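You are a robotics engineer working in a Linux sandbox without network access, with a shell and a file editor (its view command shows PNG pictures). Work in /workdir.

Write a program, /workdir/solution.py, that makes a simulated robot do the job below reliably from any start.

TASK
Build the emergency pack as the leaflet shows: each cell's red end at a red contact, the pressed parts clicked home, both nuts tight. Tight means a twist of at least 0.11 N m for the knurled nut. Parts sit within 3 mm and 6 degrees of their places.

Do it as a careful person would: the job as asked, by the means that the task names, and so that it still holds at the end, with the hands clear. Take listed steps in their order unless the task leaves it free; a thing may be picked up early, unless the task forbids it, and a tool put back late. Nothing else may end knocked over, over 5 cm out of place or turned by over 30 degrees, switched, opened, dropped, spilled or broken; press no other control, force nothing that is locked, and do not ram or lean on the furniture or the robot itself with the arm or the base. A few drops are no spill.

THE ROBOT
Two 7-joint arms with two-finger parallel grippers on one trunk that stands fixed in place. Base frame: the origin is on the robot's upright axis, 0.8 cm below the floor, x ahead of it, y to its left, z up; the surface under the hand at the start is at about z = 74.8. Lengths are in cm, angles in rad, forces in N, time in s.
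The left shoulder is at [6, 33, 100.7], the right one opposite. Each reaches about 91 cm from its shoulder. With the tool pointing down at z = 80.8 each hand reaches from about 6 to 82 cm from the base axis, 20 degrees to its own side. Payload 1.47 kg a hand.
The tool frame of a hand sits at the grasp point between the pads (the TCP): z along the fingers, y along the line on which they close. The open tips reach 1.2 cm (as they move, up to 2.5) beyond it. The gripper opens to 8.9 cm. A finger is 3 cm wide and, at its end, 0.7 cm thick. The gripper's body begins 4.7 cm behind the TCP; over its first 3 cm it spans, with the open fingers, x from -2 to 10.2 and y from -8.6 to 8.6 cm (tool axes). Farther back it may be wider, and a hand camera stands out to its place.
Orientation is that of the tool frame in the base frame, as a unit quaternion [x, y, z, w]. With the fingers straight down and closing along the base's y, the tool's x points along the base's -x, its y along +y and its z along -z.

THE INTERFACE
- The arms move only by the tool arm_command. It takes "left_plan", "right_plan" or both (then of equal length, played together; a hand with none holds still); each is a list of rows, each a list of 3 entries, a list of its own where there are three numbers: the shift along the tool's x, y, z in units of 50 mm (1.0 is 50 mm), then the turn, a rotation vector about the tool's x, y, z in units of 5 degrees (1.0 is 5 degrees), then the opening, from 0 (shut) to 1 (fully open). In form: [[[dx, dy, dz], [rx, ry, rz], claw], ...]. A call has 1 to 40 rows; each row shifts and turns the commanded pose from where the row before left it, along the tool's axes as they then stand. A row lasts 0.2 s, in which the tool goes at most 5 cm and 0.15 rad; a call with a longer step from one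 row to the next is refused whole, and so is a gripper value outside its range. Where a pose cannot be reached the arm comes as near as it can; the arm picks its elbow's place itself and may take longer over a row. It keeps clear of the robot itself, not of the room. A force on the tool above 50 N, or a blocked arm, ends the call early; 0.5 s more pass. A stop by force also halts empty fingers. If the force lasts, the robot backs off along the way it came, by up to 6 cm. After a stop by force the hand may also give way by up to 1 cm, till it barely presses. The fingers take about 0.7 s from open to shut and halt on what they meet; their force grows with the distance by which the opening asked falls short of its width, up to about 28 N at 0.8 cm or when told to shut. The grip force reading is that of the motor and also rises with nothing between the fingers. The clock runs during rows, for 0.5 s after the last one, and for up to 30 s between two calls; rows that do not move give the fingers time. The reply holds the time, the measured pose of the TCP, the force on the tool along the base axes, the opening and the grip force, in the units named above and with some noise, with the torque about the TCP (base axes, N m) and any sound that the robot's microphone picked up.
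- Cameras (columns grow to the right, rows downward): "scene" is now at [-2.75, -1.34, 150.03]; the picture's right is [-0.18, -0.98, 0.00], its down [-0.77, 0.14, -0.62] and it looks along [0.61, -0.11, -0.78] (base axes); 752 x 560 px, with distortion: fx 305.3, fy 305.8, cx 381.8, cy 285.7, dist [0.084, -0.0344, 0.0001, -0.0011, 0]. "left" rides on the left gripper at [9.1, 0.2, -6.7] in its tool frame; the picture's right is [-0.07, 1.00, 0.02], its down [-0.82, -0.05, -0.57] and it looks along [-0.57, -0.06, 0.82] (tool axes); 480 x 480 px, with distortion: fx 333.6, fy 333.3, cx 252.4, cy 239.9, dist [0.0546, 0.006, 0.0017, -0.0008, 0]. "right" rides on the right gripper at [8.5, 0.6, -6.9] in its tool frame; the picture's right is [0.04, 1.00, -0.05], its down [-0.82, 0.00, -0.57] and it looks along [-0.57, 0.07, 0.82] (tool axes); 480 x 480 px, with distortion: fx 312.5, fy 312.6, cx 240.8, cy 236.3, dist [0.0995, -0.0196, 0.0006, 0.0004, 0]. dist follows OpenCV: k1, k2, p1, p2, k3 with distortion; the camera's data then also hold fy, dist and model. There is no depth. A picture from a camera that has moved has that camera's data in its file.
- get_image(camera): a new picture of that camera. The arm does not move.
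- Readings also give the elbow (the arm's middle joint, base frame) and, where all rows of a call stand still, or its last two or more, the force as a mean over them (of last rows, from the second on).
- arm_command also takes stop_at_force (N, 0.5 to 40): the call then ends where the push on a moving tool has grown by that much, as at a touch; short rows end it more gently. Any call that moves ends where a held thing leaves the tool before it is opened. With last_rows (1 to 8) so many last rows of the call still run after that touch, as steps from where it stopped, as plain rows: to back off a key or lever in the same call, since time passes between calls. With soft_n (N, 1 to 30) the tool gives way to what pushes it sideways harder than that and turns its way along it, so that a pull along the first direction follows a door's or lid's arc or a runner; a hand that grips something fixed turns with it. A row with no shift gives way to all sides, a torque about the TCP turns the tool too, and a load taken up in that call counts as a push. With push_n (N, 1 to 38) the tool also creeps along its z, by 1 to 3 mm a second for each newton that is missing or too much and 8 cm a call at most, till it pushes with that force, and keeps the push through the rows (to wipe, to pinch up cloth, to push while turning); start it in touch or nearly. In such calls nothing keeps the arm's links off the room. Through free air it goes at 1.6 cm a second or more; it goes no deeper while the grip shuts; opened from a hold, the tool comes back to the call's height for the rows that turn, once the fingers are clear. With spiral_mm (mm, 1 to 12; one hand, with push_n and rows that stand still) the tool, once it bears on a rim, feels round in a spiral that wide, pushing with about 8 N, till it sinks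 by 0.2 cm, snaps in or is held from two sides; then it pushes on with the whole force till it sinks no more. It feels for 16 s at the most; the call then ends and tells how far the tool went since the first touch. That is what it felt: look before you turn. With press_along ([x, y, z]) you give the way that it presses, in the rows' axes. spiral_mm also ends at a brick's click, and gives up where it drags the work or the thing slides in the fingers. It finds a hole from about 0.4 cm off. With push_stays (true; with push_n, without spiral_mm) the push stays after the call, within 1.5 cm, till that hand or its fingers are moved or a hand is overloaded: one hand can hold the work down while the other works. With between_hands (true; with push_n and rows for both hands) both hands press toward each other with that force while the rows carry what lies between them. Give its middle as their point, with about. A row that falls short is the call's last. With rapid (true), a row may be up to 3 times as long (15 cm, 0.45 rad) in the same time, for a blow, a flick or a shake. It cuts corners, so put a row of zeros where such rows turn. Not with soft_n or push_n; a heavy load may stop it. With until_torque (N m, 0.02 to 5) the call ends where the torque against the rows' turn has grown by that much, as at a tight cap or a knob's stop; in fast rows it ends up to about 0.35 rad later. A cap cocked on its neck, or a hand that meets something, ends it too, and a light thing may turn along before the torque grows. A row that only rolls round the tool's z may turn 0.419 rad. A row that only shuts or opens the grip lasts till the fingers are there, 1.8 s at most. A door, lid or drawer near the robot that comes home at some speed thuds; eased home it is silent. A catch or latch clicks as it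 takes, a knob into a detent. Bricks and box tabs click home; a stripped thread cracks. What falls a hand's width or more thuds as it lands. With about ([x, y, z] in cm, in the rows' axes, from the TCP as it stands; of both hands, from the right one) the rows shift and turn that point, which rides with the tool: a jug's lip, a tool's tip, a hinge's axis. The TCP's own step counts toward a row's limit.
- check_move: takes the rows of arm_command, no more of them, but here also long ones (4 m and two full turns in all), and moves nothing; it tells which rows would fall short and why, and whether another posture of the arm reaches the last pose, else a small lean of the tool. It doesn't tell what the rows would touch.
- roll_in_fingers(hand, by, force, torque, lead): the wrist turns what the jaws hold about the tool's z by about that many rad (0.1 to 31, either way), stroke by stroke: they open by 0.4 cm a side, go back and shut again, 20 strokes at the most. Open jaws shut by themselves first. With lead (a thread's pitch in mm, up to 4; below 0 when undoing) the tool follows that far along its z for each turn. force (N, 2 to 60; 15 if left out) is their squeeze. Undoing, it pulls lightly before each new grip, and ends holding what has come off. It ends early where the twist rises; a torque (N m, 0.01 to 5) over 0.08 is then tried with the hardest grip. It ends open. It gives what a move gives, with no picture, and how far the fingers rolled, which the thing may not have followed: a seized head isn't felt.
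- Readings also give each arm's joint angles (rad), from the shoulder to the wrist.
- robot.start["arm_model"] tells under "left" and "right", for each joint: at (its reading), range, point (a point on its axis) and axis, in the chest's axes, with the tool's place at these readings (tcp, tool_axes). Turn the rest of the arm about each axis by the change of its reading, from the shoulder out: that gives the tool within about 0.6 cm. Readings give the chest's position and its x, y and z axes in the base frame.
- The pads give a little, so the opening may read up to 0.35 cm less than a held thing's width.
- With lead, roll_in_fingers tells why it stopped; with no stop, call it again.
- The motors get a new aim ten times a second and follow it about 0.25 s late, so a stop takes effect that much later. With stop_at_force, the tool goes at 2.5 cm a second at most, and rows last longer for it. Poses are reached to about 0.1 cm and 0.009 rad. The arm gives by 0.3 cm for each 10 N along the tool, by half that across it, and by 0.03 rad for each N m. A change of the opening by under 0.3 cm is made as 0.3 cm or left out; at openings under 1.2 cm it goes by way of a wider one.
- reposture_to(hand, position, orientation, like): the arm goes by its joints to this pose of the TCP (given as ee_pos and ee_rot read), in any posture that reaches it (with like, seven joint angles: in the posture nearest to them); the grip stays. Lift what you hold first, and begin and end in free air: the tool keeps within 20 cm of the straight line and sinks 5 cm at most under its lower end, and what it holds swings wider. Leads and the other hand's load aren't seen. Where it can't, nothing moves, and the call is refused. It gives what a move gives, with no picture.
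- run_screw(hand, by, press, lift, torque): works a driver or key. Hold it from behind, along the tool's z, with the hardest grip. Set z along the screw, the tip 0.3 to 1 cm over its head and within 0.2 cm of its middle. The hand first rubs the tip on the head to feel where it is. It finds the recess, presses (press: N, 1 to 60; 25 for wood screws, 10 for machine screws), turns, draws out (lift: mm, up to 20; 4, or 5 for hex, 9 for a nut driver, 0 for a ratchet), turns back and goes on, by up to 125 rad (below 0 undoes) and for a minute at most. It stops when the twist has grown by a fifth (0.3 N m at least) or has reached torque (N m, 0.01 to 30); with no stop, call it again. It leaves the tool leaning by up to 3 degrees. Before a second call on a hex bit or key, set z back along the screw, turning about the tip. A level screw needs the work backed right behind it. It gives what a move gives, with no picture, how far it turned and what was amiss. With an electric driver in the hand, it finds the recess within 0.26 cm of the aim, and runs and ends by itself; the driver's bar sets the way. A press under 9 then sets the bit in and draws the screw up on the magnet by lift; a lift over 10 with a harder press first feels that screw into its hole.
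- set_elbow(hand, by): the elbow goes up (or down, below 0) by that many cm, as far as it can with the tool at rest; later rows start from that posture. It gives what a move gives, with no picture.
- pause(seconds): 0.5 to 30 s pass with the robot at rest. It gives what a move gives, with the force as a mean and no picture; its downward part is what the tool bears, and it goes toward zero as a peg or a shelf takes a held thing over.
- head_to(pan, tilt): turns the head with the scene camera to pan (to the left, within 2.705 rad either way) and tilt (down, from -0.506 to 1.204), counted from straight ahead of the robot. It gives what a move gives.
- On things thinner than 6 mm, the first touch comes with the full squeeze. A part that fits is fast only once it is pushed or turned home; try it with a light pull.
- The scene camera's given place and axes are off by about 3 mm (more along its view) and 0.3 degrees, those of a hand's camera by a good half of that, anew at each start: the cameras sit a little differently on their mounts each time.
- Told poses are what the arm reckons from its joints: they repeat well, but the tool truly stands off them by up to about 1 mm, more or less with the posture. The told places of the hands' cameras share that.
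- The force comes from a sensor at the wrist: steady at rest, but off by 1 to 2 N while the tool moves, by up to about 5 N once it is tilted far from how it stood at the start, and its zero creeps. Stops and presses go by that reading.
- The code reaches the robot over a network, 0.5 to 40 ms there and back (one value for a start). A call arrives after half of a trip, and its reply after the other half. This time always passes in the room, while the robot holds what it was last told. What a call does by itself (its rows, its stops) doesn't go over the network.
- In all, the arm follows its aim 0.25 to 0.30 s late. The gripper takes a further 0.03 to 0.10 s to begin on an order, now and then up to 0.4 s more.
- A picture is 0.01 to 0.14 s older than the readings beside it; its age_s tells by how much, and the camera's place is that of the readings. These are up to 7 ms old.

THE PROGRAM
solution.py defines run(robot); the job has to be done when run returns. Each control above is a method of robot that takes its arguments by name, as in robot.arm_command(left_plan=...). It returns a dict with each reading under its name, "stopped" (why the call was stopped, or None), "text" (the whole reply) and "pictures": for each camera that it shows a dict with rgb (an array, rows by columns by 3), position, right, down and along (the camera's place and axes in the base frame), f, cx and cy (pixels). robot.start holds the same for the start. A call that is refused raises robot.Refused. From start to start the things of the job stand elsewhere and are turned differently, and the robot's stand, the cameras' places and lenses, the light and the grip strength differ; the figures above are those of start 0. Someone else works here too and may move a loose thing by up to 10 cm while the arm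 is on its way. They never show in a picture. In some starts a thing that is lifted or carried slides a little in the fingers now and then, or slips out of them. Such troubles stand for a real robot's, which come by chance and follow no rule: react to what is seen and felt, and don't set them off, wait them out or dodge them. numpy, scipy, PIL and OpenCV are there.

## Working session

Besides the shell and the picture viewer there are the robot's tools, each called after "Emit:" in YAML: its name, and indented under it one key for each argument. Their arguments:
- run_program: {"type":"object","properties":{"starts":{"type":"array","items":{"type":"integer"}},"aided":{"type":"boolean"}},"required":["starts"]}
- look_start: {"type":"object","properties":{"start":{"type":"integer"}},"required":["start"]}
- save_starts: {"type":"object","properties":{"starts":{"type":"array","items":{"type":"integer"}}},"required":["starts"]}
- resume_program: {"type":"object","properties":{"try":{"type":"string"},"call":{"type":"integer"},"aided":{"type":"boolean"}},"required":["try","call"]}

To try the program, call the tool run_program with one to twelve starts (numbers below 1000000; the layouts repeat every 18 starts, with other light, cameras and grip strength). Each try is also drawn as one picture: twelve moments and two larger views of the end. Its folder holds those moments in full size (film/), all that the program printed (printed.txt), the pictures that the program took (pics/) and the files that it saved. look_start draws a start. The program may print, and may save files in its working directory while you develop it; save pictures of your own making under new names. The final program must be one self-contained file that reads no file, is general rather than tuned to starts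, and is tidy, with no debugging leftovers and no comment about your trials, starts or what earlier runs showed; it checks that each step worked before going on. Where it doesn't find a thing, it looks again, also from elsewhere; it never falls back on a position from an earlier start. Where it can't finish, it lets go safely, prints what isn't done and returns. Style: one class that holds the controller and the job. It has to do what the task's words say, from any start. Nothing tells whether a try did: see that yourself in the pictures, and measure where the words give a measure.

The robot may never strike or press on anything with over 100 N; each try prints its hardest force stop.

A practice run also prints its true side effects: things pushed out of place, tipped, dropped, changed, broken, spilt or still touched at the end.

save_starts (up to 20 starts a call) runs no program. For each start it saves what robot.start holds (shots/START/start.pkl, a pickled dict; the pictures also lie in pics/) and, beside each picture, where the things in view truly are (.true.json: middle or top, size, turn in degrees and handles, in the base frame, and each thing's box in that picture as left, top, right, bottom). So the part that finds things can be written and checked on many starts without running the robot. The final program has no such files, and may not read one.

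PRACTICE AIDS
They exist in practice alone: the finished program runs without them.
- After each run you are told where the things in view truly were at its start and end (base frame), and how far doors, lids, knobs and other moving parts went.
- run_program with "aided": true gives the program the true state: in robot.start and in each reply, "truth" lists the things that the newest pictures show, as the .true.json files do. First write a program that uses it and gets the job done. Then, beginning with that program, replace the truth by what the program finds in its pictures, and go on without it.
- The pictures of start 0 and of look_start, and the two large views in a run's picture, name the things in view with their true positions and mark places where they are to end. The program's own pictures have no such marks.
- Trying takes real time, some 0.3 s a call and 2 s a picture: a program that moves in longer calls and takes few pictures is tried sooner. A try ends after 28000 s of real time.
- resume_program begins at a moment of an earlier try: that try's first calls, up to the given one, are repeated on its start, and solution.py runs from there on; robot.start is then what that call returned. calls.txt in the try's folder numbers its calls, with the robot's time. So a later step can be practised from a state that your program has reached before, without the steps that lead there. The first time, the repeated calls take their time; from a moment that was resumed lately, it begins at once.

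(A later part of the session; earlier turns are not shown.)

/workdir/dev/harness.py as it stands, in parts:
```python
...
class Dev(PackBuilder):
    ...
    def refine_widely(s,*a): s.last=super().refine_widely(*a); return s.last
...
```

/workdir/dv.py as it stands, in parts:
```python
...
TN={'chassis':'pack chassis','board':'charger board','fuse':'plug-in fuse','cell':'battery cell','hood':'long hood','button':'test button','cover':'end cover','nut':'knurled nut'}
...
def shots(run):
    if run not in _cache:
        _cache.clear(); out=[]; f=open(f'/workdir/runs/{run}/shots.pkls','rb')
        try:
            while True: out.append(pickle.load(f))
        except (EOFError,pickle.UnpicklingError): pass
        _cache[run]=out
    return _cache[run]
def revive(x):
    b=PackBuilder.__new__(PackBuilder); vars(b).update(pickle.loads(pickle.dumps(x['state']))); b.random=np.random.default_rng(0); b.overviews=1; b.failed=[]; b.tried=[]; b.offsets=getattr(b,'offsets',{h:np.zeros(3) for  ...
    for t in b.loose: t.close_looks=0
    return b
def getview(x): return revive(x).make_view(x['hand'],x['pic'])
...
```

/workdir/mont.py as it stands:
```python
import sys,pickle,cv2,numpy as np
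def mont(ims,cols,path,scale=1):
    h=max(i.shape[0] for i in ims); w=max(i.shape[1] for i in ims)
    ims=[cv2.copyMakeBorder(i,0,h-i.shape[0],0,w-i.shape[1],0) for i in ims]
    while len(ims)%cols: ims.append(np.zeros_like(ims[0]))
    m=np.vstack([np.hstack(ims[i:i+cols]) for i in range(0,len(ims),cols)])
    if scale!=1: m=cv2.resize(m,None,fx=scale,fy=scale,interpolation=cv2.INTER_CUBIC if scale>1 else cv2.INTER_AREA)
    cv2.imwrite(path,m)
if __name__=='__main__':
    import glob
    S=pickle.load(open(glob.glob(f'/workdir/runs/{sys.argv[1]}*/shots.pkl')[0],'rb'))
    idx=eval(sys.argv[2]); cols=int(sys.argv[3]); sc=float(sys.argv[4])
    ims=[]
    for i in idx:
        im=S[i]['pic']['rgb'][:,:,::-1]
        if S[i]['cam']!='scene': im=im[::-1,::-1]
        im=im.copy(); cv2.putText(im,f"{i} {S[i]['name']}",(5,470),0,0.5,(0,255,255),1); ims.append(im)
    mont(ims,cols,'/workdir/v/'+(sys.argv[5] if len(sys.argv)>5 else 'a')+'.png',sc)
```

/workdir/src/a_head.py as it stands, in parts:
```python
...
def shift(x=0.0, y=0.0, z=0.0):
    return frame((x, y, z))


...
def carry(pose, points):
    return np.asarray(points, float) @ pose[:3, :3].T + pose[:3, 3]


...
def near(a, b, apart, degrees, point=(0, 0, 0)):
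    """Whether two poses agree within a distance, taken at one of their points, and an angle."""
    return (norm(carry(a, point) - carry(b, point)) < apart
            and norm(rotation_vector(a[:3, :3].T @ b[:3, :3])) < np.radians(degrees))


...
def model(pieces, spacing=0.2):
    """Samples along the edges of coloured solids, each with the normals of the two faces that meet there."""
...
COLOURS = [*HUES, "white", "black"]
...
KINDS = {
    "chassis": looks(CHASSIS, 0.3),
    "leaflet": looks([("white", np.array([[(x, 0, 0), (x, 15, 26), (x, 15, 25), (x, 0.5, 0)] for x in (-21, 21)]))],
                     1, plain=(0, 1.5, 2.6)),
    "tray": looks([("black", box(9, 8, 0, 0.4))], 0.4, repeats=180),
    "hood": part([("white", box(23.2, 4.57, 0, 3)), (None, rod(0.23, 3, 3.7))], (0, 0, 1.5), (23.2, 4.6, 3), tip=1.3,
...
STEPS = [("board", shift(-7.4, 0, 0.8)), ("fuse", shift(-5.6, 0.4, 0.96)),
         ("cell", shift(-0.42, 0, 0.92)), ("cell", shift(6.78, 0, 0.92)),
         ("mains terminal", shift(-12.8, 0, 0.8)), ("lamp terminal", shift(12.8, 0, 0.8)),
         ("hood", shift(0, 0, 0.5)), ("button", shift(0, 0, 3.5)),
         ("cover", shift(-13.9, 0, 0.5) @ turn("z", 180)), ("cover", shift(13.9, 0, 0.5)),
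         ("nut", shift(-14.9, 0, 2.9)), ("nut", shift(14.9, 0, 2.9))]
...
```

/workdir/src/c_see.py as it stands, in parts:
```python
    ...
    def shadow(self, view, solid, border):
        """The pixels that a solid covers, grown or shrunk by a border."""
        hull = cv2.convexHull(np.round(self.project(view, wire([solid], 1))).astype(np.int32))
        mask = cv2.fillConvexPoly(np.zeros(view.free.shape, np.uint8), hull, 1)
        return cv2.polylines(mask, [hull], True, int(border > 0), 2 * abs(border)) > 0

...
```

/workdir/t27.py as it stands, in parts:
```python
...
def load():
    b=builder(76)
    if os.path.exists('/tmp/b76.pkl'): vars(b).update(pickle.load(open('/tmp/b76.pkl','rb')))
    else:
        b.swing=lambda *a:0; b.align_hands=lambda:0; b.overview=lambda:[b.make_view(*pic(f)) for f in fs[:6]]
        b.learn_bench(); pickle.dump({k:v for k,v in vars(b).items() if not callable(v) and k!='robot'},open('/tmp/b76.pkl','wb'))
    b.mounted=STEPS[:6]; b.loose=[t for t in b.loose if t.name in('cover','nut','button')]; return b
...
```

Emit:
run_program:
  starts: [0,1,3,5,6,12,13,44]
  aided: true

```text
start 0: the program ran to its end; ended at 1783 s after 1033 calls; force stops 0; side effects: ep cell1 on the floor; picture: runs/032_start0/film.png
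truly, at the start (base frame, cm): end cover middle [36.6, -40.0, 76.0], turned 171.0 degrees; end cover middle [49.8, 28.3, 76.0], turned -6.0 degrees; charger board middle [48.9, -27.2, 75.6], turned -105.0 degrees; plug-in fuse middle [64.1, -24.9, 75.3], turned 14.0 degrees; battery cell middle [64.0, 28.4, 76.2], turned 6.0 degrees; battery cell middle [75.6, 28.3, 75.7], turned 1.0 degrees; mains terminal middle [51.6, 17.6, 75.5], turned -76.0 degrees; lamp terminal middle [49.6, -6.0, 75.5], turned -167.0 degrees; long hood middle [70.7, 3.3, 76.6], turned 83.0 degrees; test button middle [57.7, -44.7, 75.4], turned -125.0 degrees; knurled nut middle [75.0, -37.0, 75.9], turned -26.0 degrees; knurled nut middle [49.1, -13.7, 75.9], turned 131.0 degrees; pack chassis middle [58.8, -6.9, 77.4], turned -91.0 degrees
truly, at the end (base frame, cm): end cover middle [36.6, -40.0, 76.0], turned 171.0 degrees; end cover middle [49.8, 28.3, 76.0], turned -6.0 degrees; charger board middle [43.9, 9.4, 76.4], turned -91.0 degrees; plug-in fuse middle [44.3, 7.6, 76.5], turned -91.0 degrees; battery cell middle [45.2, 3.0, 76.2], turned -142.0 degrees; mains terminal middle [51.6, 17.6, 75.5], turned -76.0 degrees; lamp terminal middle [49.6, -6.0, 75.5], turned -167.0 degrees; long hood middle [70.7, 3.3, 76.6], turned 83.0 degrees; test button middle [57.7, -44.7, 75.4], turned -125.0 degrees; knurled nut middle [75.0, -37.0, 75.9], turned -26.0 degrees; knurled nut middle [48.5, -15.9, 75.8], turned 62.0 degrees
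2

start 1: the program ran to its end; ended at 1344 s after 789 calls; force stops 0; side effects: none; picture: runs/032_start1/film.png
truly, at the start (base frame, cm): end cover middle [57.5, -24.3, 74.6], turned 59.0 degrees; end cover middle [69.1, -32.7, 74.6], turned 102.0 degrees; charger board middle [59.6, 31.1, 74.2], turned 153.0 degrees; plug-in fuse middle [65.9, 28.1, 73.9], turned -124.0 degrees; battery cell middle [69.2, 38.8, 74.8], turned -67.0 degrees; battery cell middle [90.7, 31.2, 74.3], turned 33.0 degrees; mains terminal middle [75.4, -13.9, 74.1], turned -123.0 degrees; lamp terminal middle [75.7, -5.0, 74.1], turned 99.0 degrees; long hood middle [73.7, 12.4, 75.2], turned -94.0 degrees; test button middle [52.4, 3.0, 74.0], turned 132.0 degrees; knurled nut middle [35.6, -14.4, 74.5], turned -132.0 degrees; knurled nut middle [72.3, -21.3, 74.5], turned -176.0 degrees; pack chassis middle [62.9, 4.0, 76.0], turned -95.0 degrees
truly, at the end (base frame, cm): end cover middle [57.5, -24.3, 74.6], turned 59.0 degrees; end cover middle [69.1, -32.7, 74.6], turned 102.0 degrees; charger board middle [43.8, 2.9, 75.7], turned -121.0 degrees; plug-in fuse middle [43.3, 1.2, 76.0], turned 59.0 degrees; battery cell middle [40.2, -3.0, 77.2], turned -120.0 degrees; battery cell middle [44.6, -11.4, 74.3], turned -93.0 degrees; mains terminal middle [75.4, -13.9, 74.1], turned -123.0 degrees; lamp terminal middle [75.7, -5.0, 74.1], turned 99.0 degrees; long hood middle [73.7, 12.4, 75.2], turned -94.0 degrees; test button middle [52.4, 3.0, 74.0], turned 132.0 degrees; knurled nut middle [72.3, -21.3, 74.5], turned -176.0 degrees
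2

start 3: the program ran to its end; ended at 1087 s after 671 calls; force stops 0; side effects: none; picture: runs/032_start3/film.png
truly, at the start (base frame, cm): end cover middle [57.7, -9.6, 74.9], turned 48.0 degrees; end cover middle [54.6, 7.8, 74.9], turned 87.0 degrees; charger board middle [82.6, 31.9, 74.5], turned -89.0 degrees; plug-in fuse middle [71.9, 36.3, 74.2], turned -152.0 degrees; battery cell middle [66.7, 34.0, 74.6], turned -176.0 degrees; battery cell middle [88.2, 41.0, 74.6], turned 49.0 degrees; mains terminal middle [70.8, -24.2, 74.4], turned -28.0 degrees; lamp terminal middle [66.0, 54.9, 74.4], turned -44.0 degrees; long hood middle [56.3, 26.5, 75.5], turned -82.0 degrees; test button middle [68.4, -12.7, 74.3], turned -26.0 degrees; knurled nut middle [79.9, 7.4, 74.8], turned 90.0 degrees; knurled nut middle [74.5, -14.5, 74.8], turned 107.0 degrees; pack chassis middle [67.3, 11.7, 76.3], turned -84.0 degrees
truly, at the end (base frame, cm): end cover middle [57.7, -9.6, 74.9], turned 48.0 degrees; end cover middle [54.6, 7.8, 74.9], turned 87.0 degrees; charger board middle [46.3, 4.6, 75.3], turned -90.0 degrees; plug-in fuse middle [46.7, 2.8, 75.4], turned 90.0 degrees; battery cell middle [40.6, 3.0, 74.6], turned 98.0 degrees; battery cell middle [46.3, -2.4, 76.1], turned -89.0 degrees; mains terminal middle [70.8, -24.2, 74.4], turned -28.0 degrees; lamp terminal middle [66.0, 54.9, 74.4], turned -44.0 degrees; long hood middle [56.3, 26.5, 75.5], turned -82.0 degrees; test button middle [68.4, -12.7, 74.3], turned -26.0 degrees; knurled nut middle [79.9, 7.4, 74.8], turned 90.0 degrees; knurled nut middle [74.5, -14.5, 74.8], turned 107.0 degrees
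2

start 5: the program ran to its end; ended at 3193 s after 1827 calls; force stops 0; side effects: none; picture: runs/032_start5/film.png
truly, at the start (base frame, cm): end cover middle [48.4, -21.6, 75.9], turned -95.0 degrees; end cover middle [61.1, -43.3, 75.9], turned -126.0 degrees; charger board middle [46.9, 16.3, 75.5], turned 136.0 degrees; plug-in fuse middle [66.9, -31.6, 75.2], turned 36.0 degrees; battery cell middle [54.4, 24.7, 75.5], turned -142.0 degrees; battery cell middle [64.2, 22.4, 75.5], turned 118.0 degrees; mains terminal middle [74.8, 20.4, 75.4], turned 84.0 degrees; lamp terminal middle [82.0, -32.9, 75.4], turned -63.0 degrees; long hood middle [69.7, 1.2, 76.5], turned -92.0 degrees; test button middle [80.0, 14.2, 75.3], turned -79.0 degrees; knurled nut middle [75.1, -13.1, 75.8], turned 59.0 degrees; knurled nut middle [71.7, -27.7, 75.8], turned -6.0 degrees; pack chassis middle [62.2, -4.4, 77.3], turned -95.0 degrees
truly, at the end (base frame, cm): end cover middle [63.5, 9.4, 77.0], turned 85.0 degrees; end cover middle [60.9, -18.3, 77.0], turned -95.0 degrees; long hood middle [62.2, -4.4, 77.6], turned -95.0 degrees; test button middle [62.2, -4.4, 79.4], turned -23.0 degrees; knurled nut middle [63.5, 10.4, 79.3], turned 72.0 degrees; knurled nut middle [60.8, -19.3, 79.7], turned 4.0 degrees
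11

start 6: the program ran to its end; ended at 979 s after 562 calls; force stops 0; side effects: none; picture: runs/032_start6/film.png
truly, at the start (base frame, cm): end cover middle [52.0, -8.8, 76.0], turned 78.0 degrees; end cover middle [74.7, -3.9, 76.0], turned 171.0 degrees; charger board middle [46.4, 23.2, 75.6], turned 29.0 degrees; plug-in fuse middle [60.9, 52.6, 75.3], turned -97.0 degrees; battery cell middle [75.4, 50.7, 75.7], turned 43.0 degrees; battery cell middle [67.5, 31.0, 75.7], turned -57.0 degrees; mains terminal middle [85.1, 39.8, 75.6], turned -75.0 degrees; lamp terminal middle [47.2, -0.8, 75.6], turned -89.0 degrees; long hood middle [75.6, 14.2, 76.7], turned -86.0 degrees; test button middle [48.5, -26.8, 75.4], turned 48.0 degrees; knurled nut middle [71.2, -17.8, 75.9], turned -174.0 degrees; knurled nut middle [72.9, -24.1, 75.9], turned 45.0 degrees; pack chassis middle [63.3, 4.9, 77.4], turned -87.0 degrees
truly, at the end (base frame, cm): end cover middle [51.9, -9.0, 76.0], turned 79.0 degrees; end cover middle [74.7, -3.9, 76.0], turned 171.0 degrees; charger board middle [55.1, 11.6, 76.5], turned -83.0 degrees; plug-in fuse middle [55.7, 9.9, 76.5], turned 96.0 degrees; battery cell middle [63.2, 5.7, 76.3], turned -88.0 degrees; battery cell middle [67.5, 31.0, 75.7], turned -57.0 degrees; mains terminal middle [85.1, 39.8, 75.6], turned -75.0 degrees; lamp terminal middle [47.2, -0.8, 75.6], turned -89.0 degrees; long hood middle [75.6, 14.2, 76.7], turned -86.0 degrees; test button middle [48.5, -26.8, 75.4], turned 48.0 degrees; knurled nut middle [71.2, -17.8, 75.9], turned -174.0 degrees; knurled nut middle [72.9, -24.1, 75.9], turned 45.0 degrees
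2

start 12: the program ran to its end; ended at 1481 s after 998 calls; force stops 0; side effects: none; picture: runs/032_start12/film.png
truly, at the start (base frame, cm): end cover middle [34.5, -15.4, 75.2], turned 143.0 degrees; end cover middle [46.6, -15.7, 75.2], turned 69.0 degrees; charger board middle [64.9, 37.4, 74.8], turned 27.0 degrees; plug-in fuse middle [88.6, 26.2, 74.5], turned 160.0 degrees; battery cell middle [63.9, 28.5, 74.9], turned -69.0 degrees; battery cell middle [78.1, 13.9, 74.9], turned -98.0 degrees; mains terminal middle [49.3, 0.2, 74.7], turned -128.0 degrees; lamp terminal middle [67.2, -38.9, 74.7], turned 119.0 degrees; long hood middle [73.9, -14.1, 75.8], turned 81.0 degrees; test button middle [58.2, -35.3, 74.6], turned -141.0 degrees; knurled nut middle [52.7, -6.0, 75.1], turned -10.0 degrees; knurled nut middle [76.4, -46.9, 75.1], turned -73.0 degrees; pack chassis middle [62.5, -8.5, 76.6], turned -97.0 degrees
truly, at the end (base frame, cm): end cover middle [34.5, -15.4, 75.2], turned 143.0 degrees; end cover middle [46.6, -15.7, 75.2], turned 69.0 degrees; charger board middle [63.4, -1.2, 76.2], turned -97.0 degrees; plug-in fuse middle [63.6, -3.0, 76.3], turned -97.0 degrees; battery cell middle [62.5, -8.2, 76.4], turned -97.0 degrees; battery cell middle [34.5, 10.4, 74.9], turned -27.0 degrees; mains terminal middle [49.3, 0.2, 74.7], turned -128.0 degrees; lamp terminal middle [67.2, -38.9, 74.7], turned 119.0 degrees; long hood middle [73.9, -14.1, 75.8], turned 81.0 degrees; test button middle [58.2, -35.3, 74.6], turned -141.0 degrees; knurled nut middle [52.7, -6.0, 75.1], turned -10.0 degrees; knurled nut middle [76.4, -46.9, 75.1], turned -73.0 degrees
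2

start 13: the program ran to its end; ended at 1348 s after 853 calls; force stops 0; side effects: none; picture: runs/032_start13/film.png
truly, at the start (base frame, cm): end cover middle [39.2, -35.7, 75.9], turned -158.0 degrees; end cover middle [47.9, -7.1, 75.9], turned -25.0 degrees; charger board middle [44.0, 17.6, 75.5], turned -151.0 degrees; plug-in fuse middle [53.5, 16.8, 75.2], turned -82.0 degrees; battery cell middle [60.7, 24.7, 75.6], turned 117.0 degrees; battery cell middle [75.8, 32.5, 76.1], turned -84.0 degrees; mains terminal middle [64.3, -28.4, 75.4], turned 59.0 degrees; lamp terminal middle [53.2, -24.8, 75.4], turned -126.0 degrees; long hood middle [72.7, 9.3, 76.5], turned 73.0 degrees; test button middle [68.4, 41.5, 75.3], turned 35.0 degrees; knurled nut middle [51.6, 7.3, 75.8], turned -62.0 degrees; knurled nut middle [65.9, -35.4, 75.8], turned -27.0 degrees; pack chassis middle [61.0, -4.4, 77.3], turned -95.0 degrees
truly, at the end (base frame, cm): end cover middle [39.2, -35.7, 75.9], turned -158.0 degrees; end cover middle [48.4, -7.2, 75.9], turned -25.0 degrees; charger board middle [43.2, 9.7, 76.3], turned -120.0 degrees; plug-in fuse middle [42.6, 8.0, 76.4], turned 60.0 degrees; battery cell middle [61.0, 24.7, 75.6], turned 117.0 degrees; battery cell middle [39.7, 3.7, 76.8], turned -120.0 degrees; mains terminal middle [64.3, -28.4, 75.4], turned 59.0 degrees; lamp terminal middle [53.2, -24.8, 75.4], turned -126.0 degrees; long hood middle [72.7, 9.3, 76.5], turned 73.0 degrees; test button middle [68.4, 41.5, 75.3], turned 35.0 degrees; knurled nut middle [51.6, 7.3, 75.8], turned -62.0 degrees; knurled nut middle [65.9, -35.4, 75.8], turned -27.0 degrees
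2

start 44: the program ran to its end; ended at 1351 s after 829 calls; force stops 0; side effects: none; picture: runs/032_start44/film.png
truly, at the start (base frame, cm): end cover middle [51.5, -19.0, 76.0], turned -68.0 degrees; end cover middle [65.1, -41.5, 76.0], turned -48.0 degrees; charger board middle [52.0, 12.8, 75.6], turned 120.0 degrees; plug-in fuse middle [70.4, 38.0, 75.3], turned 86.0 degrees; battery cell middle [64.6, 26.4, 75.7], turned -72.0 degrees; battery cell middle [84.6, 30.0, 75.7], turned -80.0 degrees; mains terminal middle [55.9, 31.5, 75.5], turned 92.0 degrees; lamp terminal middle [68.0, -32.6, 75.5], turned -176.0 degrees; long hood middle [73.8, 7.2, 76.6], turned -81.0 degrees; test button middle [76.5, -10.9, 75.4], turned -101.0 degrees; knurled nut middle [73.9, -14.8, 75.9], turned 123.0 degrees; knurled nut middle [69.9, -29.1, 75.9], turned 36.0 degrees; pack chassis middle [64.2, -2.7, 77.4], turned -92.0 degrees
truly, at the end (base frame, cm): end cover middle [51.5, -19.0, 76.0], turned -68.0 degrees; end cover middle [65.1, -41.5, 76.0], turned -48.0 degrees; charger board middle [47.5, 7.6, 76.4], turned -96.0 degrees; plug-in fuse middle [47.7, 5.8, 76.5], turned -96.0 degrees; battery cell middle [51.2, -2.2, 75.7], turned -90.0 degrees; battery cell middle [41.3, 1.3, 75.7], turned -119.0 degrees; mains terminal middle [55.9, 31.5, 75.5], turned 92.0 degrees; lamp terminal middle [68.0, -32.6, 75.5], turned -176.0 degrees; long hood middle [73.8, 7.2, 76.6], turned -81.0 degrees; test button middle [76.5, -10.9, 75.4], turned -101.0 degrees; knurled nut middle [73.9, -14.8, 75.9], turned 123.0 degrees; knurled nut middle [69.9, -29.1, 75.9], turned 36.0 degrees
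2
```

```bash
cd /workdir; grep -h DROP runs/032*/log.txt | cut -d' ' -f4- | sed 's/array//g' | sort | cut -c1-100; for s in 3 6 12; do echo == $s; grep -A12 "SEATDROP cell" runs/032_start$s/log.txt | grep -v elbow | cut -c1-200 | head -14; done
```

```text
board [(([ 0.05, -0.08,  0.83]), 0)]
board [(([ 0.07, -0.04,  0.88]), 0)]
board [(([ 0.1 , -0.08,  0.88]), 0)]
board [(([ 0.12, -0.06,  0.93]), 0)]
board [(([-0.02,  0.06,  0.94]), 0)]
board [(([0.02, 0.03, 0.92]), 0)]
board [(([0.02, 0.03, 0.93]), 0)]
board [(([0.09, 0.03, 0.86]), 0)]
button [(([-0.01, -0.03,  0.68]), 0)]
cell [(([ 0.  , -0.  ,  1.45]), 6), (([-26.47,  -0.43,  -0.75]), 0)]
cell [(([-0.01, -0.03,  1.51]), 133), (([-34.98,  16.2 ,  -0.59]), 0)]
cell [(([-0.03, -0.06,  1.5 ]), 1), (([-23.75,  12.77,  -0.6 ]), 0)]
cell [(([-21.8 ,   1.64,  -0.67]), 0), (([0.05, 0.08, 1.43]), 1)]
cell [(([-28.53,  -3.03,  -0.64]), 0), (([0.01, 0.03, 1.46]), 22)]
cell [(([-28.68,  -0.68,  -0.67]), 0), (([0.11, 0.04, 1.43]), 1)]
cell [(([-7.22, -0.08,  0.86]), 18), (([ 0.01, -0.  ,  1.46]), 5)]
cell [(([0.02, 0.  , 1.51]), 16)]
cell [(([0.08, 0.01, 1.41]), 1), (([-25.44,   5.76,  -0.69]), 71)]
cover [(([-27.76,  -0.14,   1.18]), 0), (([ 0.04, -0.04,  1.18]), 0)]
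cover [(([0.03, 0.01, 1.18]), 0), (([-52.66,  -2.43,   0.08]), 0)]
fuse [(([ 0.05, -0.05,  0.79]), 0)]
fuse [(([ 0.06, -0.05,  0.83]), 0)]
fuse [(([ 0.1 , -0.07,  0.87]), 0)]
fuse [(([ 0.12, -0.03,  0.78]), 0)]
fuse [(([-0.01,  0.07,  0.86]), 0)]
fuse [(([-0.02,  0.08,  0.88]), 0)]
fuse [(([-0.04, -0.03,  0.82]), 0)]
fuse [(([0.04, 0.05, 0.88]), 0)]
hood [(([ 3.02, -5.24,  1.78]), 15)]
hood [(([-0.02, -0.03,  1.87]), 0)]
hood [(([0.13, 3.82, 2.98]), 30)]
lamp terminal [(([-0.03, -0.07,  0.78]), 0)]
mains terminal [(([0.05, 0.02, 0.78]), 0)]
nut [(([-1.52, -6.76, -2.43]), 90), (([37.21, 11.75, -2.43]), 0)]
nut [(([-29.81,  -0.13,   1.08]), 0), (([ 0.01, -0.01,  1.48]), 0)]
== 3
328/64 t536 SEATDROP cell [(array([-21.8 ,   1.64,  -0.67]), 0), (array([0.05, 0.08, 1.43]), 1)]
328/64 t536 TROUBLE cell d
cell: d
354/70 t567 parts hood0.90[56. 27.] cover0.89[58. -9.] cover0.91[55.  8.] cell0.90[67. 34.] cell0.89[67. 12.] mains0.95[ 71. -24.] butto0.91[ 68. -13.] lamp 0.97[66. 55.] nut0.92[80.  7.] nut0.89[ 74.
360/72 t590  inspect cell left (67.23,12.26,75.25 yaw -84.5 tilt 0.0) d 0.0 sc [-0.56] err [-0.08  0.24 -0.55] tyaw -84.0 ttilt 1
360/72 t590 TROUBLE cell it is not where it was seen
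cell: it is not where it was seen
386/78 t626 parts hood0.84[56. 27.] cover0.94[58. -9.] cover0.93[55.  8.] cell0.88[67. 34.] cell0.84[67. 12.] mains0.90[ 71. -24.] butto0.92[ 68. -13.] lamp 0.96[66. 55.] nut0.93[80.  7.] nut0.90[ 74.
392/80 t650  inspect cell left (67.43,12.10,75.79 yaw -84.3 tilt 11.6) d 0.6 sc [0.59] err [-0.05  0.08 -0.08] tyaw -84.0 ttilt 1
395/80 t660  take left move [0. 0. 0. 0.] roll 0 to (46.54,-2.38,73.75 yaw -90.0 tilt 0.0) gape 1.8 w 1.80/1.80 g 28.0 off [-0.08  0.    0.02] [ 1.67 -0.05  0.59  2.07]
400/80 t670    touch 0.67 above aim [ 0.  -0.2 -2.2]
407/82 t676  inspect cell left (46.60,-2.50,75.25 yaw -90.0 tilt 0.0) d 1.5 sc [0.72] err [0.   0.08 0.25] tyaw -90.0 ttilt 12
410/82 t684  take left mount gape 1.8 w 1.77/1.80 g 27.9 off [-0.07  0.    0.11] [ 1.96 -0.02  0.69  2.31]
== 6
304/64 t499 SEATDROP cell [(array([0.08, 0.01, 1.41]), 1), (array([-25.44,   5.76,  -0.69]), 71)]
304/64 t499 TROUBLE cell d
cell: d
331/70 t531 parts hood0.93[75. 14.] cover0.89[52. -9.] cover0.86[75. -4.] cell0.77[63.  5.] cell0.76[67. 31.] mains0.87[85. 40.] butto0.94[ 48. -27.] lamp 0.88[47. -1.] nut0.86[ 73. -24.] nut0.92[ 71.
331/70 t531 TROUBLE cell no hand can take it where it lies
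cell: no hand can take it where it lies
355/76 t590 parts hood0.90[75. 14.] cover0.87[75. -4.] cover0.85[52. -9.] cell0.72[67. 31.] cell0.75[63.  5.] mains0.89[85. 40.] butto0.93[ 48. -27.] lamp 0.89[47. -1.] nut0.87[ 73. -24.] nut0.85[ 71.
361/78 t611  inspect cell left (63.13,5.66,76.37 yaw -86.3 tilt 0.0) d 0.6 sc [0.66] err [-0.08  0.53 -0.53] tyaw -87.0 ttilt 1
369/80 t622  inspect cell left (63.13,5.66,76.37 yaw -86.3 tilt 0.0) d 0.0 sc [-0.51] err [-0.08  0.53 -0.53] tyaw -87.0 ttilt 1
369/80 t622 TROUBLE cell it is not where it was seen
cell: it is not where it was seen
395/86 t657 parts hood0.93[75. 14.] cover0.86[52. -9.] cover0.86[75. -4.] cell0.81[67. 31.] cell0.75[63.  5.] mains0.94[85. 40.] butto0.93[ 48. -27.] lamp 0.90[47. -1.] nut0.90[ 71. -18.] nut0.84[ 73.
401/88 t678  inspect cell left (63.13,5.51,76.37 yaw -86.4 tilt 0.0) d 0.4 sc [0.65] err [-0.07  0.38 -0.53] tyaw -87.0 ttilt 1
== 12
305/58 t517 SEATDROP cell [(array([-0.03, -0.06,  1.5 ]), 1), (array([-23.75,  12.77,  -0.6 ]), 0)]
305/58 t517 TROUBLE cell d
cell: d
330/64 t546 parts hood0.66[ 74. -14.] cover0.86[ 47. -16.] cover0.82[ 34. -15.] cell0.83[78. 14.] cell0.63[62. -8.] mains0.96[49.  0.] butto0.89[ 58. -35.] lamp 0.92[ 67. -39.] nut0.88[ 77. -47.] nut0
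340/66 t576  inspect cell right (62.26,-8.43,75.07 yaw -97.4 tilt 0.0) d 0.0 sc [-0.54] err [-0.23 -0.26 -0.93] tyaw -97.0 ttilt 1
340/66 t576 TROUBLE cell it is not where it was seen
cell: it is not where it was seen
363/72 t606 parts hood0.66[ 74. -14.] cover0.76[ 47. -16.] cover0.76[ 35. -16.] cell0.84[78. 14.] cell0.60[63. -8.] mains0.88[49.  0.] butto0.92[ 58. -35.] lamp 0.92[ 67. -39.] nut0.92[ 77. -47.] nut0
369/74 t631  inspect cell left (78.11,13.87,73.97 yaw -98.4 tilt 0.0) d 0.2 sc [0.9] err [ 0.02  0.05 -0.03] tyaw -98.0 ttilt 0
372/74 t639  take left move [270.  10.   0.   0.] roll 0 to (38.78,3.39,73.97 yaw -120.0 tilt 0.0) gape 1.8 w 6.47/6.50 g 27.6 off [ 0.04  0.   -0.03] [ 0.86 -0.02  0.95  0.13]
382/74 t656    touch 0.80 above aim [ 0.  -0.5  0.4]
395/76 t673  inspect cell right (38.76,3.29,73.98 yaw -119.7 tilt 0.0) d 0.1 sc [0.79] err [-0.01 -0.05 -0.03] tyaw -120.0 ttilt 0
399/76 t681  take right mount gape 1.8 w 2.81/1.80 g 0.1 off [0. 0. 0.] [ 2.17 -0.04  0.58 -0.19]
```

```bash
cd /workdir && grep -v -E "elbow|  held|  spot|  pack|heard|: d$| d$" runs/032_start5/log.txt | awk '/SEATDROP cell/{f=1} f' | grep -E "DROP|TROUBLE|inspect|take|RELAY|^[a-zA-Z]" | sed 's/ err .*tyaw/ tyaw/; s/ g 2.*//' | cut -c1-150 | head -90
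```

```text
295/62 t492 SEATDROP cell [(array([ 0.  , -0.  ,  1.45]), 6), (array([-26.47,  -0.43,  -0.75]), 0)]
331/70 t554  inspect cell right (62.37,-3.72,77.33 yaw -95.8 tilt 17.7) d 1.3 sc [0.72] tyaw -96.0 ttilt 6
339/72 t566  inspect cell right (62.52,-4.40,76.43 yaw -96.4 tilt 25.1) d 1.1 sc [0.61] tyaw -96.0 ttilt 6
344/74 t575  inspect cell right (62.52,-4.40,76.43 yaw -96.4 tilt 25.1) d 0.0 sc [-0.52] tyaw -96.0 ttilt 6
344/74 t575 TROUBLE cell it is not where it was seen
cell: it is not where it was seen
377/82 t634  inspect cell right (62.01,-4.24,76.23 yaw -94.2 tilt 0.0) d 0.0 sc [-0.52] tyaw -96.0 ttilt 6
377/82 t634 TROUBLE cell it is not where it was seen
cell: it is not where it was seen
411/90 t696  inspect cell right (62.02,-3.92,76.84 yaw -95.8 tilt 11.7) d 0.7 sc [0.74] tyaw -96.0 ttilt 6
414/90 t705  take right move [180.   0.   0.   0.] roll 0 to (46.51,0.04,74.73 yaw -90.0 tilt 0.0) gape 1.8 w 1.80/1.80
429/92 t726  inspect cell right (46.47,-0.04,74.72 yaw -90.1 tilt 0.0) d 0.1 sc [0.82] tyaw -90.0 ttilt 18
432/92 t733  take right mount gape 1.8 w 1.75/1.80
465/98 t775  inspect cell left (64.18,22.45,74.72 yaw 118.0 tilt 0.0) d 0.0 sc [0.76] tyaw 118.0 ttilt 0
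468/98 t783  take left move [0. 0. 0. 0.] roll 0 to (46.50,0.05,74.73 yaw 90.0 tilt 0.0) gape 1.8 w 1.75/1.80
488/100 t814  inspect cell right (46.56,0.01,74.72 yaw 89.9 tilt 0.0) d 0.1 sc [0.81] tyaw 90.0 ttilt 0
491/100 t820  take right mount gape 1.8 w 1.75/1.80
504/104 t837 SEATDROP cell [(array([-7.22, -0.08,  0.86]), 18), (array([ 0.01, -0.  ,  1.46]), 5)]
539/112 t893  inspect cell right (61.25,-9.72,76.96 yaw 84.9 tilt 26.6) d 1.4 sc [0.6] tyaw -95.0 ttilt 5
542/112 t902  take right move [180.     0.    -0.17   1.  ] roll 0 to (46.50,0.05,74.73 yaw 90.0 tilt 0.0) gape 1.8 w 1.75/1.80
556/114 t921  inspect cell right (46.52,-1.22,74.72 yaw -90.1 tilt 0.0) d 1.3 sc [0.73] tyaw -90.0 ttilt 0
559/114 t928  take right mount gape 1.8 w 1.75/1.80
592/120 t969  inspect mains terminal left (74.82,20.44,74.73 yaw 84.1 tilt 0.0) d 0.1 sc [0.95] tyaw 84.0 ttilt 0
595/120 t976  take left mount gape 1.8 w 2.67/2.70
607/124 t988 SEATDROP mains terminal [(array([0.05, 0.02, 0.78]), 0)]
641/131 t1048  take left mount gape 1.8 w 2.73/2.70
677/137 t1094  inspect lamp terminal right (81.98,-32.96,74.73 yaw 117.4 tilt 0.0) d 1.2 sc [0.94] tyaw -63.0 ttilt 0
680/137 t1102  take right move [90. 22.  0.  0.] roll 0 to (46.51,0.01,74.73 yaw 150.0 tilt 0.0) gape 1.8 w 1.32/1.30
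696/139 t1125  inspect lamp terminal right (46.48,0.11,74.72 yaw 150.3 tilt 0.0) d 0.1 sc [0.94] tyaw -30.0 ttilt 0
699/139 t1132  take right mount gape 1.8 w 1.88/1.90
711/143 t1145 SEATDROP lamp terminal [(array([-0.03, -0.07,  0.78]), 0)]
746/150 t1205  take right mount gape 1.8 w 1.88/1.90
775/156 t1242  inspect hood left (69.69,1.22,74.73 yaw 87.6 tilt 0.0) d 0.0 sc [0.86] tyaw -92.0 ttilt 0
778/156 t1249  take left mount gape 1.8 w 4.60/4.60
786/158 t1259 DROP hood [(array([ 3.02, -5.24,  1.78]), 15)]
786/158 t1259 TROUBLE hood dropped on purpose
hood: dropped on purpose
822/166 t1332  inspect hood right (57.19,-6.98,75.29 yaw 86.3 tilt 15.6) d 3.2 sc [0.93] tyaw -94.0 ttilt 15
830/168 t1355  inspect hood right (57.18,-6.95,75.29 yaw 86.3 tilt 15.3) d 0.0 sc [0.91] tyaw -94.0 ttilt 15
833/168 t1375  take right move [0. 0. 0. 0.] roll 0 to (46.58,0.13,74.73 yaw 90.0 tilt 0.0) gape 1.8 w 4.60/4.60
846/170 t1395  inspect hood right (46.55,0.12,74.71 yaw 90.0 tilt 0.0) d 0.0 sc [0.92] tyaw -90.0 ttilt 0
849/170 t1402  take right mount gape 1.8 w 4.60/4.60
858/172 t1413 DROP hood [(array([0.13, 3.82, 2.98]), 30)]
858/172 t1413 TROUBLE hood dropped on purpose
hood: dropped on purpose
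888/180 t1478  inspect hood left (65.07,-4.94,76.79 yaw -76.7 tilt 30.1) d 0.1 sc [0.95] tyaw -77.0 ttilt 30
891/180 t1501  take left move [180.  45.   0.   0.] roll 0 to (46.58,0.13,74.73 yaw -120.0 tilt 0.0) gape 1.8 w 4.60/4.60
912/182 t1532  inspect hood right (46.53,0.04,74.71 yaw -120.2 tilt 0.0) d 0.1 sc [0.93] tyaw -120.0 ttilt 0
915/182 t1540  take right mount gape 1.8 w 4.60/4.60
930/186 t1554 SEATDROP hood [(array([-0.02, -0.03,  1.87]), 0)]
963/194 t1622  inspect hood right (30.35,49.86,80.71 yaw -96.1 tilt 88.5) d 14.0 sc [0.65] tyaw -95.0 ttilt 0
971/196 t1660  inspect hood right (26.80,45.39,80.32 yaw -96.5 tilt 166.9) d 5.7 sc [0.64] tyaw -95.0 ttilt 0
981/198 t1704  inspect hood left (26.80,45.39,80.32 yaw -96.5 tilt 166.9) d 0.0 sc [-0.67] tyaw -95.0 ttilt 0
981/198 t1704 TROUBLE hood it is not where it was seen
hood: it is not where it was seen
1019/206 t1801  inspect hood right (62.24,-4.39,75.87 yaw -95.2 tilt 0.2) d 0.1 sc [0.9] tyaw -95.0 ttilt 0
1022/206 t1824  take right mount gape 1.8 w 4.60/4.60
1063/212 t1879  inspect button left (80.06,14.23,74.72 yaw -2.6 tilt 0.0) d 0.1 sc [0.96] tyaw -79.0 ttilt 0
1066/212 t1886  take left move [  0. -22.   0.   0.] roll 0 to (43.57,0.24,74.73 yaw -0.0 tilt 0.0) gape 1.8 w 1.60/1.60
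1088/214 t1923  inspect button right (43.64,0.18,74.73 yaw -3.8 tilt 0.0) d 0.1 sc [0.93] tyaw -76.0 ttilt 0
1091/214 t1930  take right mount gape 1.8 w 1.60/1.60
1104/218 t1943 SEATDROP button [(array([-0.01, -0.03,  0.68]), 0)]
1137/226 t1992  inspect button right (62.27,-4.37,78.95 yaw 73.8 tilt 1.4) d 0.1 sc [0.93] tyaw -78.0 ttilt 0
1140/226 t1999  take right move [157.5   0.    0.    0. ] roll 0 to (46.58,0.07,74.73 yaw 82.5 tilt 0.0) gape 1.8 w 1.60/2.09
1153/228 t2020  inspect button right (46.65,0.11,74.72 yaw -17.9 tilt 0.0) d 0.1 sc [0.95] tyaw -69.0 ttilt 0
1156/228 t2027  take right mount gape 1.8 w 1.60/1.60
1196/234 t2076  inspect cover left (48.37,-21.58,74.75 yaw -94.8 tilt 0.0) d 0.0 sc [0.95] tyaw -95.0 ttilt 0
1199/234 t2083  take left mount gape 1.8 w 4.60/4.60
1216/238 t2102 SEATDROP cover [(array([0.03, 0.01, 1.18]), 0), (array([-52.66,  -2.43,   0.08]), 0)]
1249/246 t2153  inspect cover left (63.55,9.70,75.54 yaw 84.4 tilt 0.1) d 0.8 sc [0.61] tyaw 84.0 ttilt 0
1252/246 t2165  take left mount gape 1.8 w 4.60/4.60
1306/252 t2243  inspect cover right (61.08,-43.38,74.73 yaw -125.7 tilt 0.0) d 0.1 sc [0.93] tyaw -126.0 ttilt 0
1309/252 t2250  take right mount gape 1.8 w 4.60/4.60
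1322/256 t2264 SEATDROP cover [(array([-27.76,  -0.14,   1.18]), 0), (array([ 0.04, -0.04,  1.18]), 0)]
1356/264 t2311  inspect cover right (60.96,-18.32,75.84 yaw -96.6 tilt 0.0) d 0.0 sc [-0.66] tyaw -97.0 ttilt 0
1356/264 t2311 TROUBLE cover it is not where it was seen
cover: it is not where it was seen
1389/272 t2365  inspect cover right (60.94,-18.33,75.83 yaw -97.1 tilt 0.0) d 0.0 sc [0.65] tyaw -97.0 ttilt 0
1392/272 t2376  take right mount gape 1.8 w 4.60/4.60
1415/278 t2407  inspect nut right (75.12,-13.14,74.73 yaw 4.1 tilt 0.0) d 0.0 sc [0.89] tyaw 59.0 ttilt 0
1423/280 t2420  inspect nut right (75.12,-13.17,74.73 yaw 4.4 tilt 0.0) d 0.0 sc [0.82] tyaw 59.0 ttilt 0
1426/280 t2427  take right move [30.  0.  0.  0.] roll 0 to (46.53,0.07,74.73 yaw 30.0 tilt 0.0) gape 1.8 w 2.27/3.01
1448/282 t2462  inspect nut left (46.50,0.19,74.73 yaw -7.5 tilt 0.0) d 0.1 sc [0.87] tyaw 84.0 ttilt 0
1451/282 t2469  take left mount gape 1.8 w 2.20/2.20
1463/286 t2482 SEATDROP nut [(array([-1.52, -6.76, -2.43]), 90), (array([37.21, 11.75, -2.43]), 0)]
1495/294 t2521  inspect nut left (55.84,12.74,75.86 yaw -7.3 tilt 90.0) d 0.0 sc [0.75] tyaw 83.0 ttilt 90
1498/294 t2529  take left move [ 90. -10.   0.   0.] roll 90 to (46.28,-0.19,74.92 yaw 60.0 tilt 18.0) gape 1.8 w 2.27/2.26
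1518/296 t2561  inspect nut left (46.22,-0.15,74.72 yaw -13.0 tilt 0.0) d 0.3 sc [0.88] tyaw 78.0 ttilt 0
1521/296 t2568  take left mount gape 1.8 w 2.20/2.20
1547/302 t2755  inspect nut right (71.74,-27.67,74.72 yaw -16.6 tilt 0.0) d 0.1 sc [0.85] tyaw -6.0 ttilt 0
```

```bash
cd /workdir && grep -v -E "elbow|  held|  spot|  pack|heard|: d$| d$" runs/032_start5/log.txt | tail -42 | grep -E "DROP|inspect|take|seat|parts|insert|^[a-zA-Z]" | sed 's/ err .*tyaw/ tyaw/; s/ g 2.*//' | cut -c1-150 | head -16; for s in 0 1 3 6 12 13 44; do echo == $s; awk '/SEATDROP board/{f=1} /SEATDROP cell/{f=0} f' runs/032_start$s/log.txt | grep -E "inspect (board|fuse)|^[a-zA-Z]" | grep -v ": d$" | sed 's/ err .*tyaw/ tyaw/; s/ g 2.*//' | cut -d' ' -f2,5- | sed 's/(.*,\(.*\) yaw.*tilt \(.*\)) d.*sc/\1 t\2/; s/tyaw.*//' | tr '\n' ';'; echo; done; tail -5 runs/032_start12/log.txt | cut -c1-250; grep -A4 "^399/76" runs/032_start12/log.txt | cut -c1-400
```

```text
1498/294 t2529  take left move [ 90. -10.   0.   0.] roll 90 to (46.28,-0.19,74.92 yaw 60.0 tilt 18.0) gape 1.8 w 2.27/2.26
1518/296 t2561  inspect nut left (46.22,-0.15,74.72 yaw -13.0 tilt 0.0) d 0.3 sc [0.88] tyaw 78.0 ttilt 0
1521/296 t2568  take left mount gape 1.8 w 2.20/2.20
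1531/299 t2581   insert nut [0.47]
1537/300 t2740  seat nut (-0.02,-0.02,-0.01 yaw -0.6 tilt 0.0) sup 0.81 tyaw 72.0 ttilt 0
1547/302 t2755  inspect nut right (71.74,-27.67,74.72 yaw -16.6 tilt 0.0) d 0.1 sc [0.85] tyaw -6.0 ttilt 0
1550/302 t2762  take right mount gape 1.8 w 2.25/2.20
1562/306 t2774 SEATDROP nut [(array([-29.81,  -0.13,   1.08]), 0), (array([ 0.01, -0.01,  1.48]), 0)]
1585/312 t2800 parts 
nut: it is not to be seen on the bench
1610/318 t2835 parts nut0.52[88. 17.]
1610/318 t2835 TROUBLE nut no hand can take it where it lies
nut: no hand can take it where it lies
1634/324 t2880 parts 
nut: it is not to be seen on the bench
1659/330 t2915 parts nut0.54[87. 17.]
== 0
t183 board left 76.27 t0.0 [0.83] ;t197 board left 76.27 t0.0 [0.88] ;t242 fuse right 75.26 t90.0 [0.95] ;t280 fuse right 74.77 t0.0 [0.97] ;no take it where it lies;no take it where it lies;t477 fuse right 76.45 t0.8 [0.87] ;t489 fuse right 76.69 t4.2 [0.89] ;t518 fuse right 74.77 t0.0 [0.97] ;
== 1
t179 board left 74.88 t0.0 [0.88] ;t219 fuse left 73.86 t90.0 [0.94] ;t262 fuse left 73.38 t0.0 [0.98] ;t339 fuse left 75.05 t1.4 [0.91] ;t347 fuse left 75.10 t2.0 [0.91] ;t376 fuse left 73.38 t0.0 [0.95] ;
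== 3
t224 board left 75.25 t0.0 [0.88] ;t232 board left 75.25 t0.0 [0.91] ;t272 fuse left 74.23 t90.0 [0.98] ;t283 fuse left 74.23 t90.0 [0.92] ;t323 fuse left 73.75 t0.0 [0.87] ;t399 fuse left 75.54 t4.0 [0.86] ;t429 fuse left 73.75 t0.0 [0.91] ;
== 6
t174 board left 76.37 t0.0 [0.9] ;t219 fuse left 75.35 t90.0 [0.98] ;t230 fuse left 75.35 t90.0 [0.94] ;t268 fuse left 74.87 t0.0 [0.95] ;no take it where it lies;t409 fuse left 76.37 t0.0 [0.78] ;t440 fuse left 74.87 t0.0 [0.93] ;
== 12
t190 board right 75.48 t0.0 [0.81] ;t242 fuse left 74.46 t90.0 [0.96] ;t274 fuse left 73.97 t0.0 [0.95] ;t365 fuse right 75.96 t0.8 [0.91] ;t401 fuse right 73.98 t0.0 [0.93] ;
== 13
t300 board left 76.21 t0.0 [0.86] ;t309 board left 76.21 t0.0 [0.87] ;t351 fuse left 75.20 t90.0 [0.94] ;t395 fuse left 74.71 t0.0 [0.97] ;no take it where it lies;there clear way for the arm;t554 fuse left 76.21 t0.0 [0.75] ;t585 fuse left 74.71 t0.0 [0.95] ;
== 44
t199 board right 76.36 t0.0 [0.89] ;t214 board left 76.36 t0.0 [0.83] ;t264 fuse left 75.34 t90.0 [0.97] ;t276 fuse left 75.34 t90.0 [0.96] ;t319 fuse left 74.86 t0.0 [0.95] ;no take it where it lies;no take it where it lies;t514 fuse left 76.56 t0.6 [0.95] ;t522 fuse left 76.49 t2.3 [0.9] ;t534 fuse left 76.49 t2.3 [-0.81] ;t566 fuse left 74.86 t0.0 [0.95] ;
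994/123 t1445 parts hood0.69[ 74. -14.] cover0.86[ 47. -16.] cover0.76[ 35. -16.] cell0.85[34. 10.] cell0.51[62. -8.] mains0.87[49.  0.] butto0.93[ 58. -35.] lamp 0.92[ 67. -39.] nut0.94[ 77. -47.] nut0.84[53. -6.]
994/123 t1445 TROUBLE cell no hand can take it where it lies
cell: no hand can take it where it lies
Stopped: the cell could not be mounted. Not done: cell, cell, mains terminal, lamp terminal, hood, button, cover, cover, nut, nut.
998/123 t1482 end 2 real 1921
399/76 t681  take right mount gape 1.8 w 2.81/1.80 g 0.1 off [0. 0. 0.] [ 2.17 -0.04  0.58 -0.19]
399/76 t681 TROUBLE cell the fingers did not close on it
cell: the fingers did not close on it
405/78 t687  inspect cell right (34.44,10.64,73.97 yaw -27.0 tilt 0.0) d 8.5 sc [0.78] err [-0.13 -0.02  0.17] tyaw -27.0 ttilt 76
412/80 t696  inspect cell right (34.41,10.62,73.97 yaw -26.6 tilt 0.0) d 0.0 sc [0.84] err [-0.15 -0.05  0.17] tyaw -27.0 ttilt 76
415/80 t703  take right mount gape 1.8 w 1.77/1.80 g 27.6 off [-0.01  0.    0.09] [2.04 0.02 0.63 1.45]
```

```bash
cd /workdir && export OMP_NUM_THREADS=1; cat > t34.py <<'E'
# colour fill of the seat in surveys, edge support after seat drops
from dv import *
import os
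PROUD={'cell':.55,'nut':.42,'cover':0}
def fill(b,name,pose,views):
    colour,solid=KINDS[name].model.pieces[0]
    return np.concatenate([V.colours[b.shadow(V,carry(pose,solid),-1)&V.free,COLOURS.index(colour)] for V in views]).mean()
out={}
runs=[r for r in sorted(os.listdir('runs')) if r[:3] in('021','032','028')]
for run in runs[int(sys.argv[1])::2]:
    S=shots(run); i=10; seen=set()
    while i<len(S):
        x=S[i]; k=len(x['state']['mounted'])
        if k>11: break
        name,seat=STEPS[k]; T=x['state']['chassis']@seat@shift(z=PROUD.get(name,.1)); mid=carry(T,(KINDS[name].model.points.max(0)+KINDS[name].model.points.min(0))/2)
        def state(xs):
            d=min([norm(t['centre']-mid) for y in xs for t in y['truth'] if t['name']==TN.get(name,name)],default=9); return 'in' if d<.35 else 'near' if d<2.5 else 'out'
        if x['what']=='survey' and i+6<=len(S):
            key=(k,state(S[i:i+6]))
            if key not in seen:
                seen.add(key); b=revive(x); out.setdefault((name,'fill',key[1]),[]).append(int(fill(b,name,T,[getview(y) for y in S[i:i+6]])))
            i+=6; continue
        if x['what'].startswith('dropped'):
            b=revive(x); V=getview(x); p,s=b.refine_widely(KINDS[name].model,T,[V],(.3,.3,.03,.1,.1,4)); out.setdefault((name,'sup',state([x])),[]).append(int(s*100)*(1 if near(p,T,.3,6) else -1))
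        i+=1
pickle.dump(out,open(f'/tmp/t34_{sys.argv[1]}.pkl','wb'))
E
python3 t34.py 0 & python3 t34.py 1; wait; python3 - <<'E'
import pickle
a,b=[pickle.load(open(f'/tmp/t34_{k}.pkl','rb')) for k in (0,1)]
for k in sorted({*a,*b}): print(*k,*sorted(a.get(k,[])+b.get(k,[])))
E
```

```text
board fill in 57 58 60 61 62 64 65 65
board fill near 23 37 44 44 48
board fill out 0 0 0 0 0 0 5
board sup in 79 84 85 86 86 87 87 89
board sup near 32 36 39 40 46
board sup out 25 35 36
button fill in 99
button fill out 0 0 0
button sup in 86
button sup out 18 22
cell fill in 83 90 90 92 94 95 95 96 97 99
cell fill near 60 61 78 92 95
cell fill out 0 0 0 0 0 0 0 0 0 0 0 0 0 0 0 2
cell sup in 63 71 72 74 80 82 87 87 88 89
cell sup near -40 39
cell sup out -36 -28 30 30 31 34 38
cover fill in 90 96
cover fill out 0 0 0 31 51
cover sup in 94 94
cover sup out -53 -39 20 45
fuse fill in 56 67 82 89 93 93 99 99
fuse fill out 0 0 0 0 0 0 0 0 0 1
fuse sup in 84 85 88 90 90 92 92 94
fuse sup out -40 28 30 48
hood fill in 97
hood fill near 92 97 98
hood fill out 49 51 52 55 56 57 58 60 60 60 61
hood sup in 92
hood sup near -19 36 81
hood sup out -54 -53 -51 -50 -49 -49 -45 -29 28 46 46 47 48 50 52 53 54 63 64
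lamp terminal fill in 90
lamp terminal fill out 57 61 65 67 81
lamp terminal sup in 86
lamp terminal sup out 46 48 51 55
mains terminal fill in 95 95
mains terminal fill out 61 65 71
mains terminal sup in 85
mains terminal sup out -55 47
nut fill in 99
nut fill out 2 6 10 12 16
nut sup in 80
nut sup out 16 18 24 27
```

```bash
cd /workdir && export OMP_NUM_THREADS=1; cat > t34.py <<'E'
# colour fill and edge support in close views after drops
from dv import *
import os
PROUD={'cell':.55,'nut':.42,'cover':0}
def fill(b,name,pose,V):
    P=KINDS[name].model.pieces
    return V.colours[b.shadow(V,carry(pose,P[0][1]),-1)&V.free][:,[COLOURS.index(c) for c,_ in P if c]].max(1).mean()
out={}
runs=[r for r in sorted(os.listdir('runs')) if r[:3] in('021','032','028','023')]
for run in runs[int(sys.argv[1])::2]:
    for x in shots(run):
        k=len(x['state']['mounted'])
        if not x['what'].startswith(('dropped','check')): continue
        name,seat=STEPS[k]; chk=x['what'][0]=='c'; T=x['state']['chassis']@seat@shift(z=PROUD.get(name,.1)*(not chk)); mid=carry(T,(KINDS[name].model.points.max(0)+KINDS[name].model.points.min(0))/2)
        d=min([norm(t['centre']-mid) for t in x['truth'] if t['name']==TN.get(name,name)],default=9); st='in' if d<.35 else 'near' if d<2.5 else 'out'
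        if chk:
            if run[:3]=='032': continue
            st='home'
        b=revive(x); V=getview(x); p,s=b.refine_widely(KINDS[name].model,T,[V],(.3,.3,.03,.1,.1,4))
        if near(p,T,.3,6): out.setdefault((name,st),[]).append((int(s*100),int(fill(b,name,p,V))))
pickle.dump(out,open(f'/tmp/t34_{sys.argv[1]}.pkl','wb'))
E
python3 t34.py 0 & python3 t34.py 1; wait; python3 - <<'E'
import pickle
a,b=[pickle.load(open(f'/tmp/t34_{k}.pkl','rb')) for k in (0,1)]
for k in sorted({*a,*b}):
    v=sorted(a.get(k,[])+b.get(k,[]),key=sum); print(*k,len(v),*(v[:4] if k[1] in('in','home') else v[-4:]))
E
```

```text
board home 33 (82, 83) (81, 84) (81, 85) (85, 81)
board in 8 (79, 84) (84, 85) (85, 84) (87, 82)
board near 5 (46, 45) (32, 62) (40, 69) (39, 75)
board out 3 (25, 1) (35, 0) (36, 0)
button home 17 (85, 99) (86, 100) (87, 100) (88, 99)
button in 1 (86, 99)
button out 2 (18, 0) (22, 0)
cell home 60 (62, 97) (67, 94) (69, 93) (67, 97)
cell in 10 (63, 91) (72, 88) (71, 98) (74, 97)
cell near 1 (39, 71)
cell out 5 (30, 6) (34, 3) (31, 7) (38, 4)
cover home 33 (53, 72) (55, 71) (55, 71) (54, 73)
cover in 2 (94, 96) (94, 97)
cover out 2 (45, 0) (20, 49)
fuse home 31 (85, 78) (86, 78) (87, 79) (89, 81)
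fuse in 8 (84, 80) (90, 81) (92, 83) (90, 85)
fuse out 3 (28, 0) (30, 0) (48, 0)
hood home 19 (85, 97) (84, 98) (85, 97) (88, 95)
hood in 1 (92, 95)
hood near 2 (36, 93) (81, 99)
hood out 11 (63, 42) (50, 57) (48, 59) (46, 65)
lamp terminal home 28 (84, 69) (83, 70) (80, 75) (81, 75)
lamp terminal in 1 (86, 89)
lamp terminal out 4 (46, 48) (48, 54) (51, 65) (55, 69)
mains terminal home 28 (80, 67) (76, 89) (76, 90) (72, 95)
mains terminal in 1 (85, 93)
mains terminal out 1 (47, 59)
nut home 32 (79, 81) (81, 79) (80, 80) (78, 83)
nut in 1 (80, 97)
nut out 4 (16, 8) (18, 6) (27, 4) (24, 21)
```

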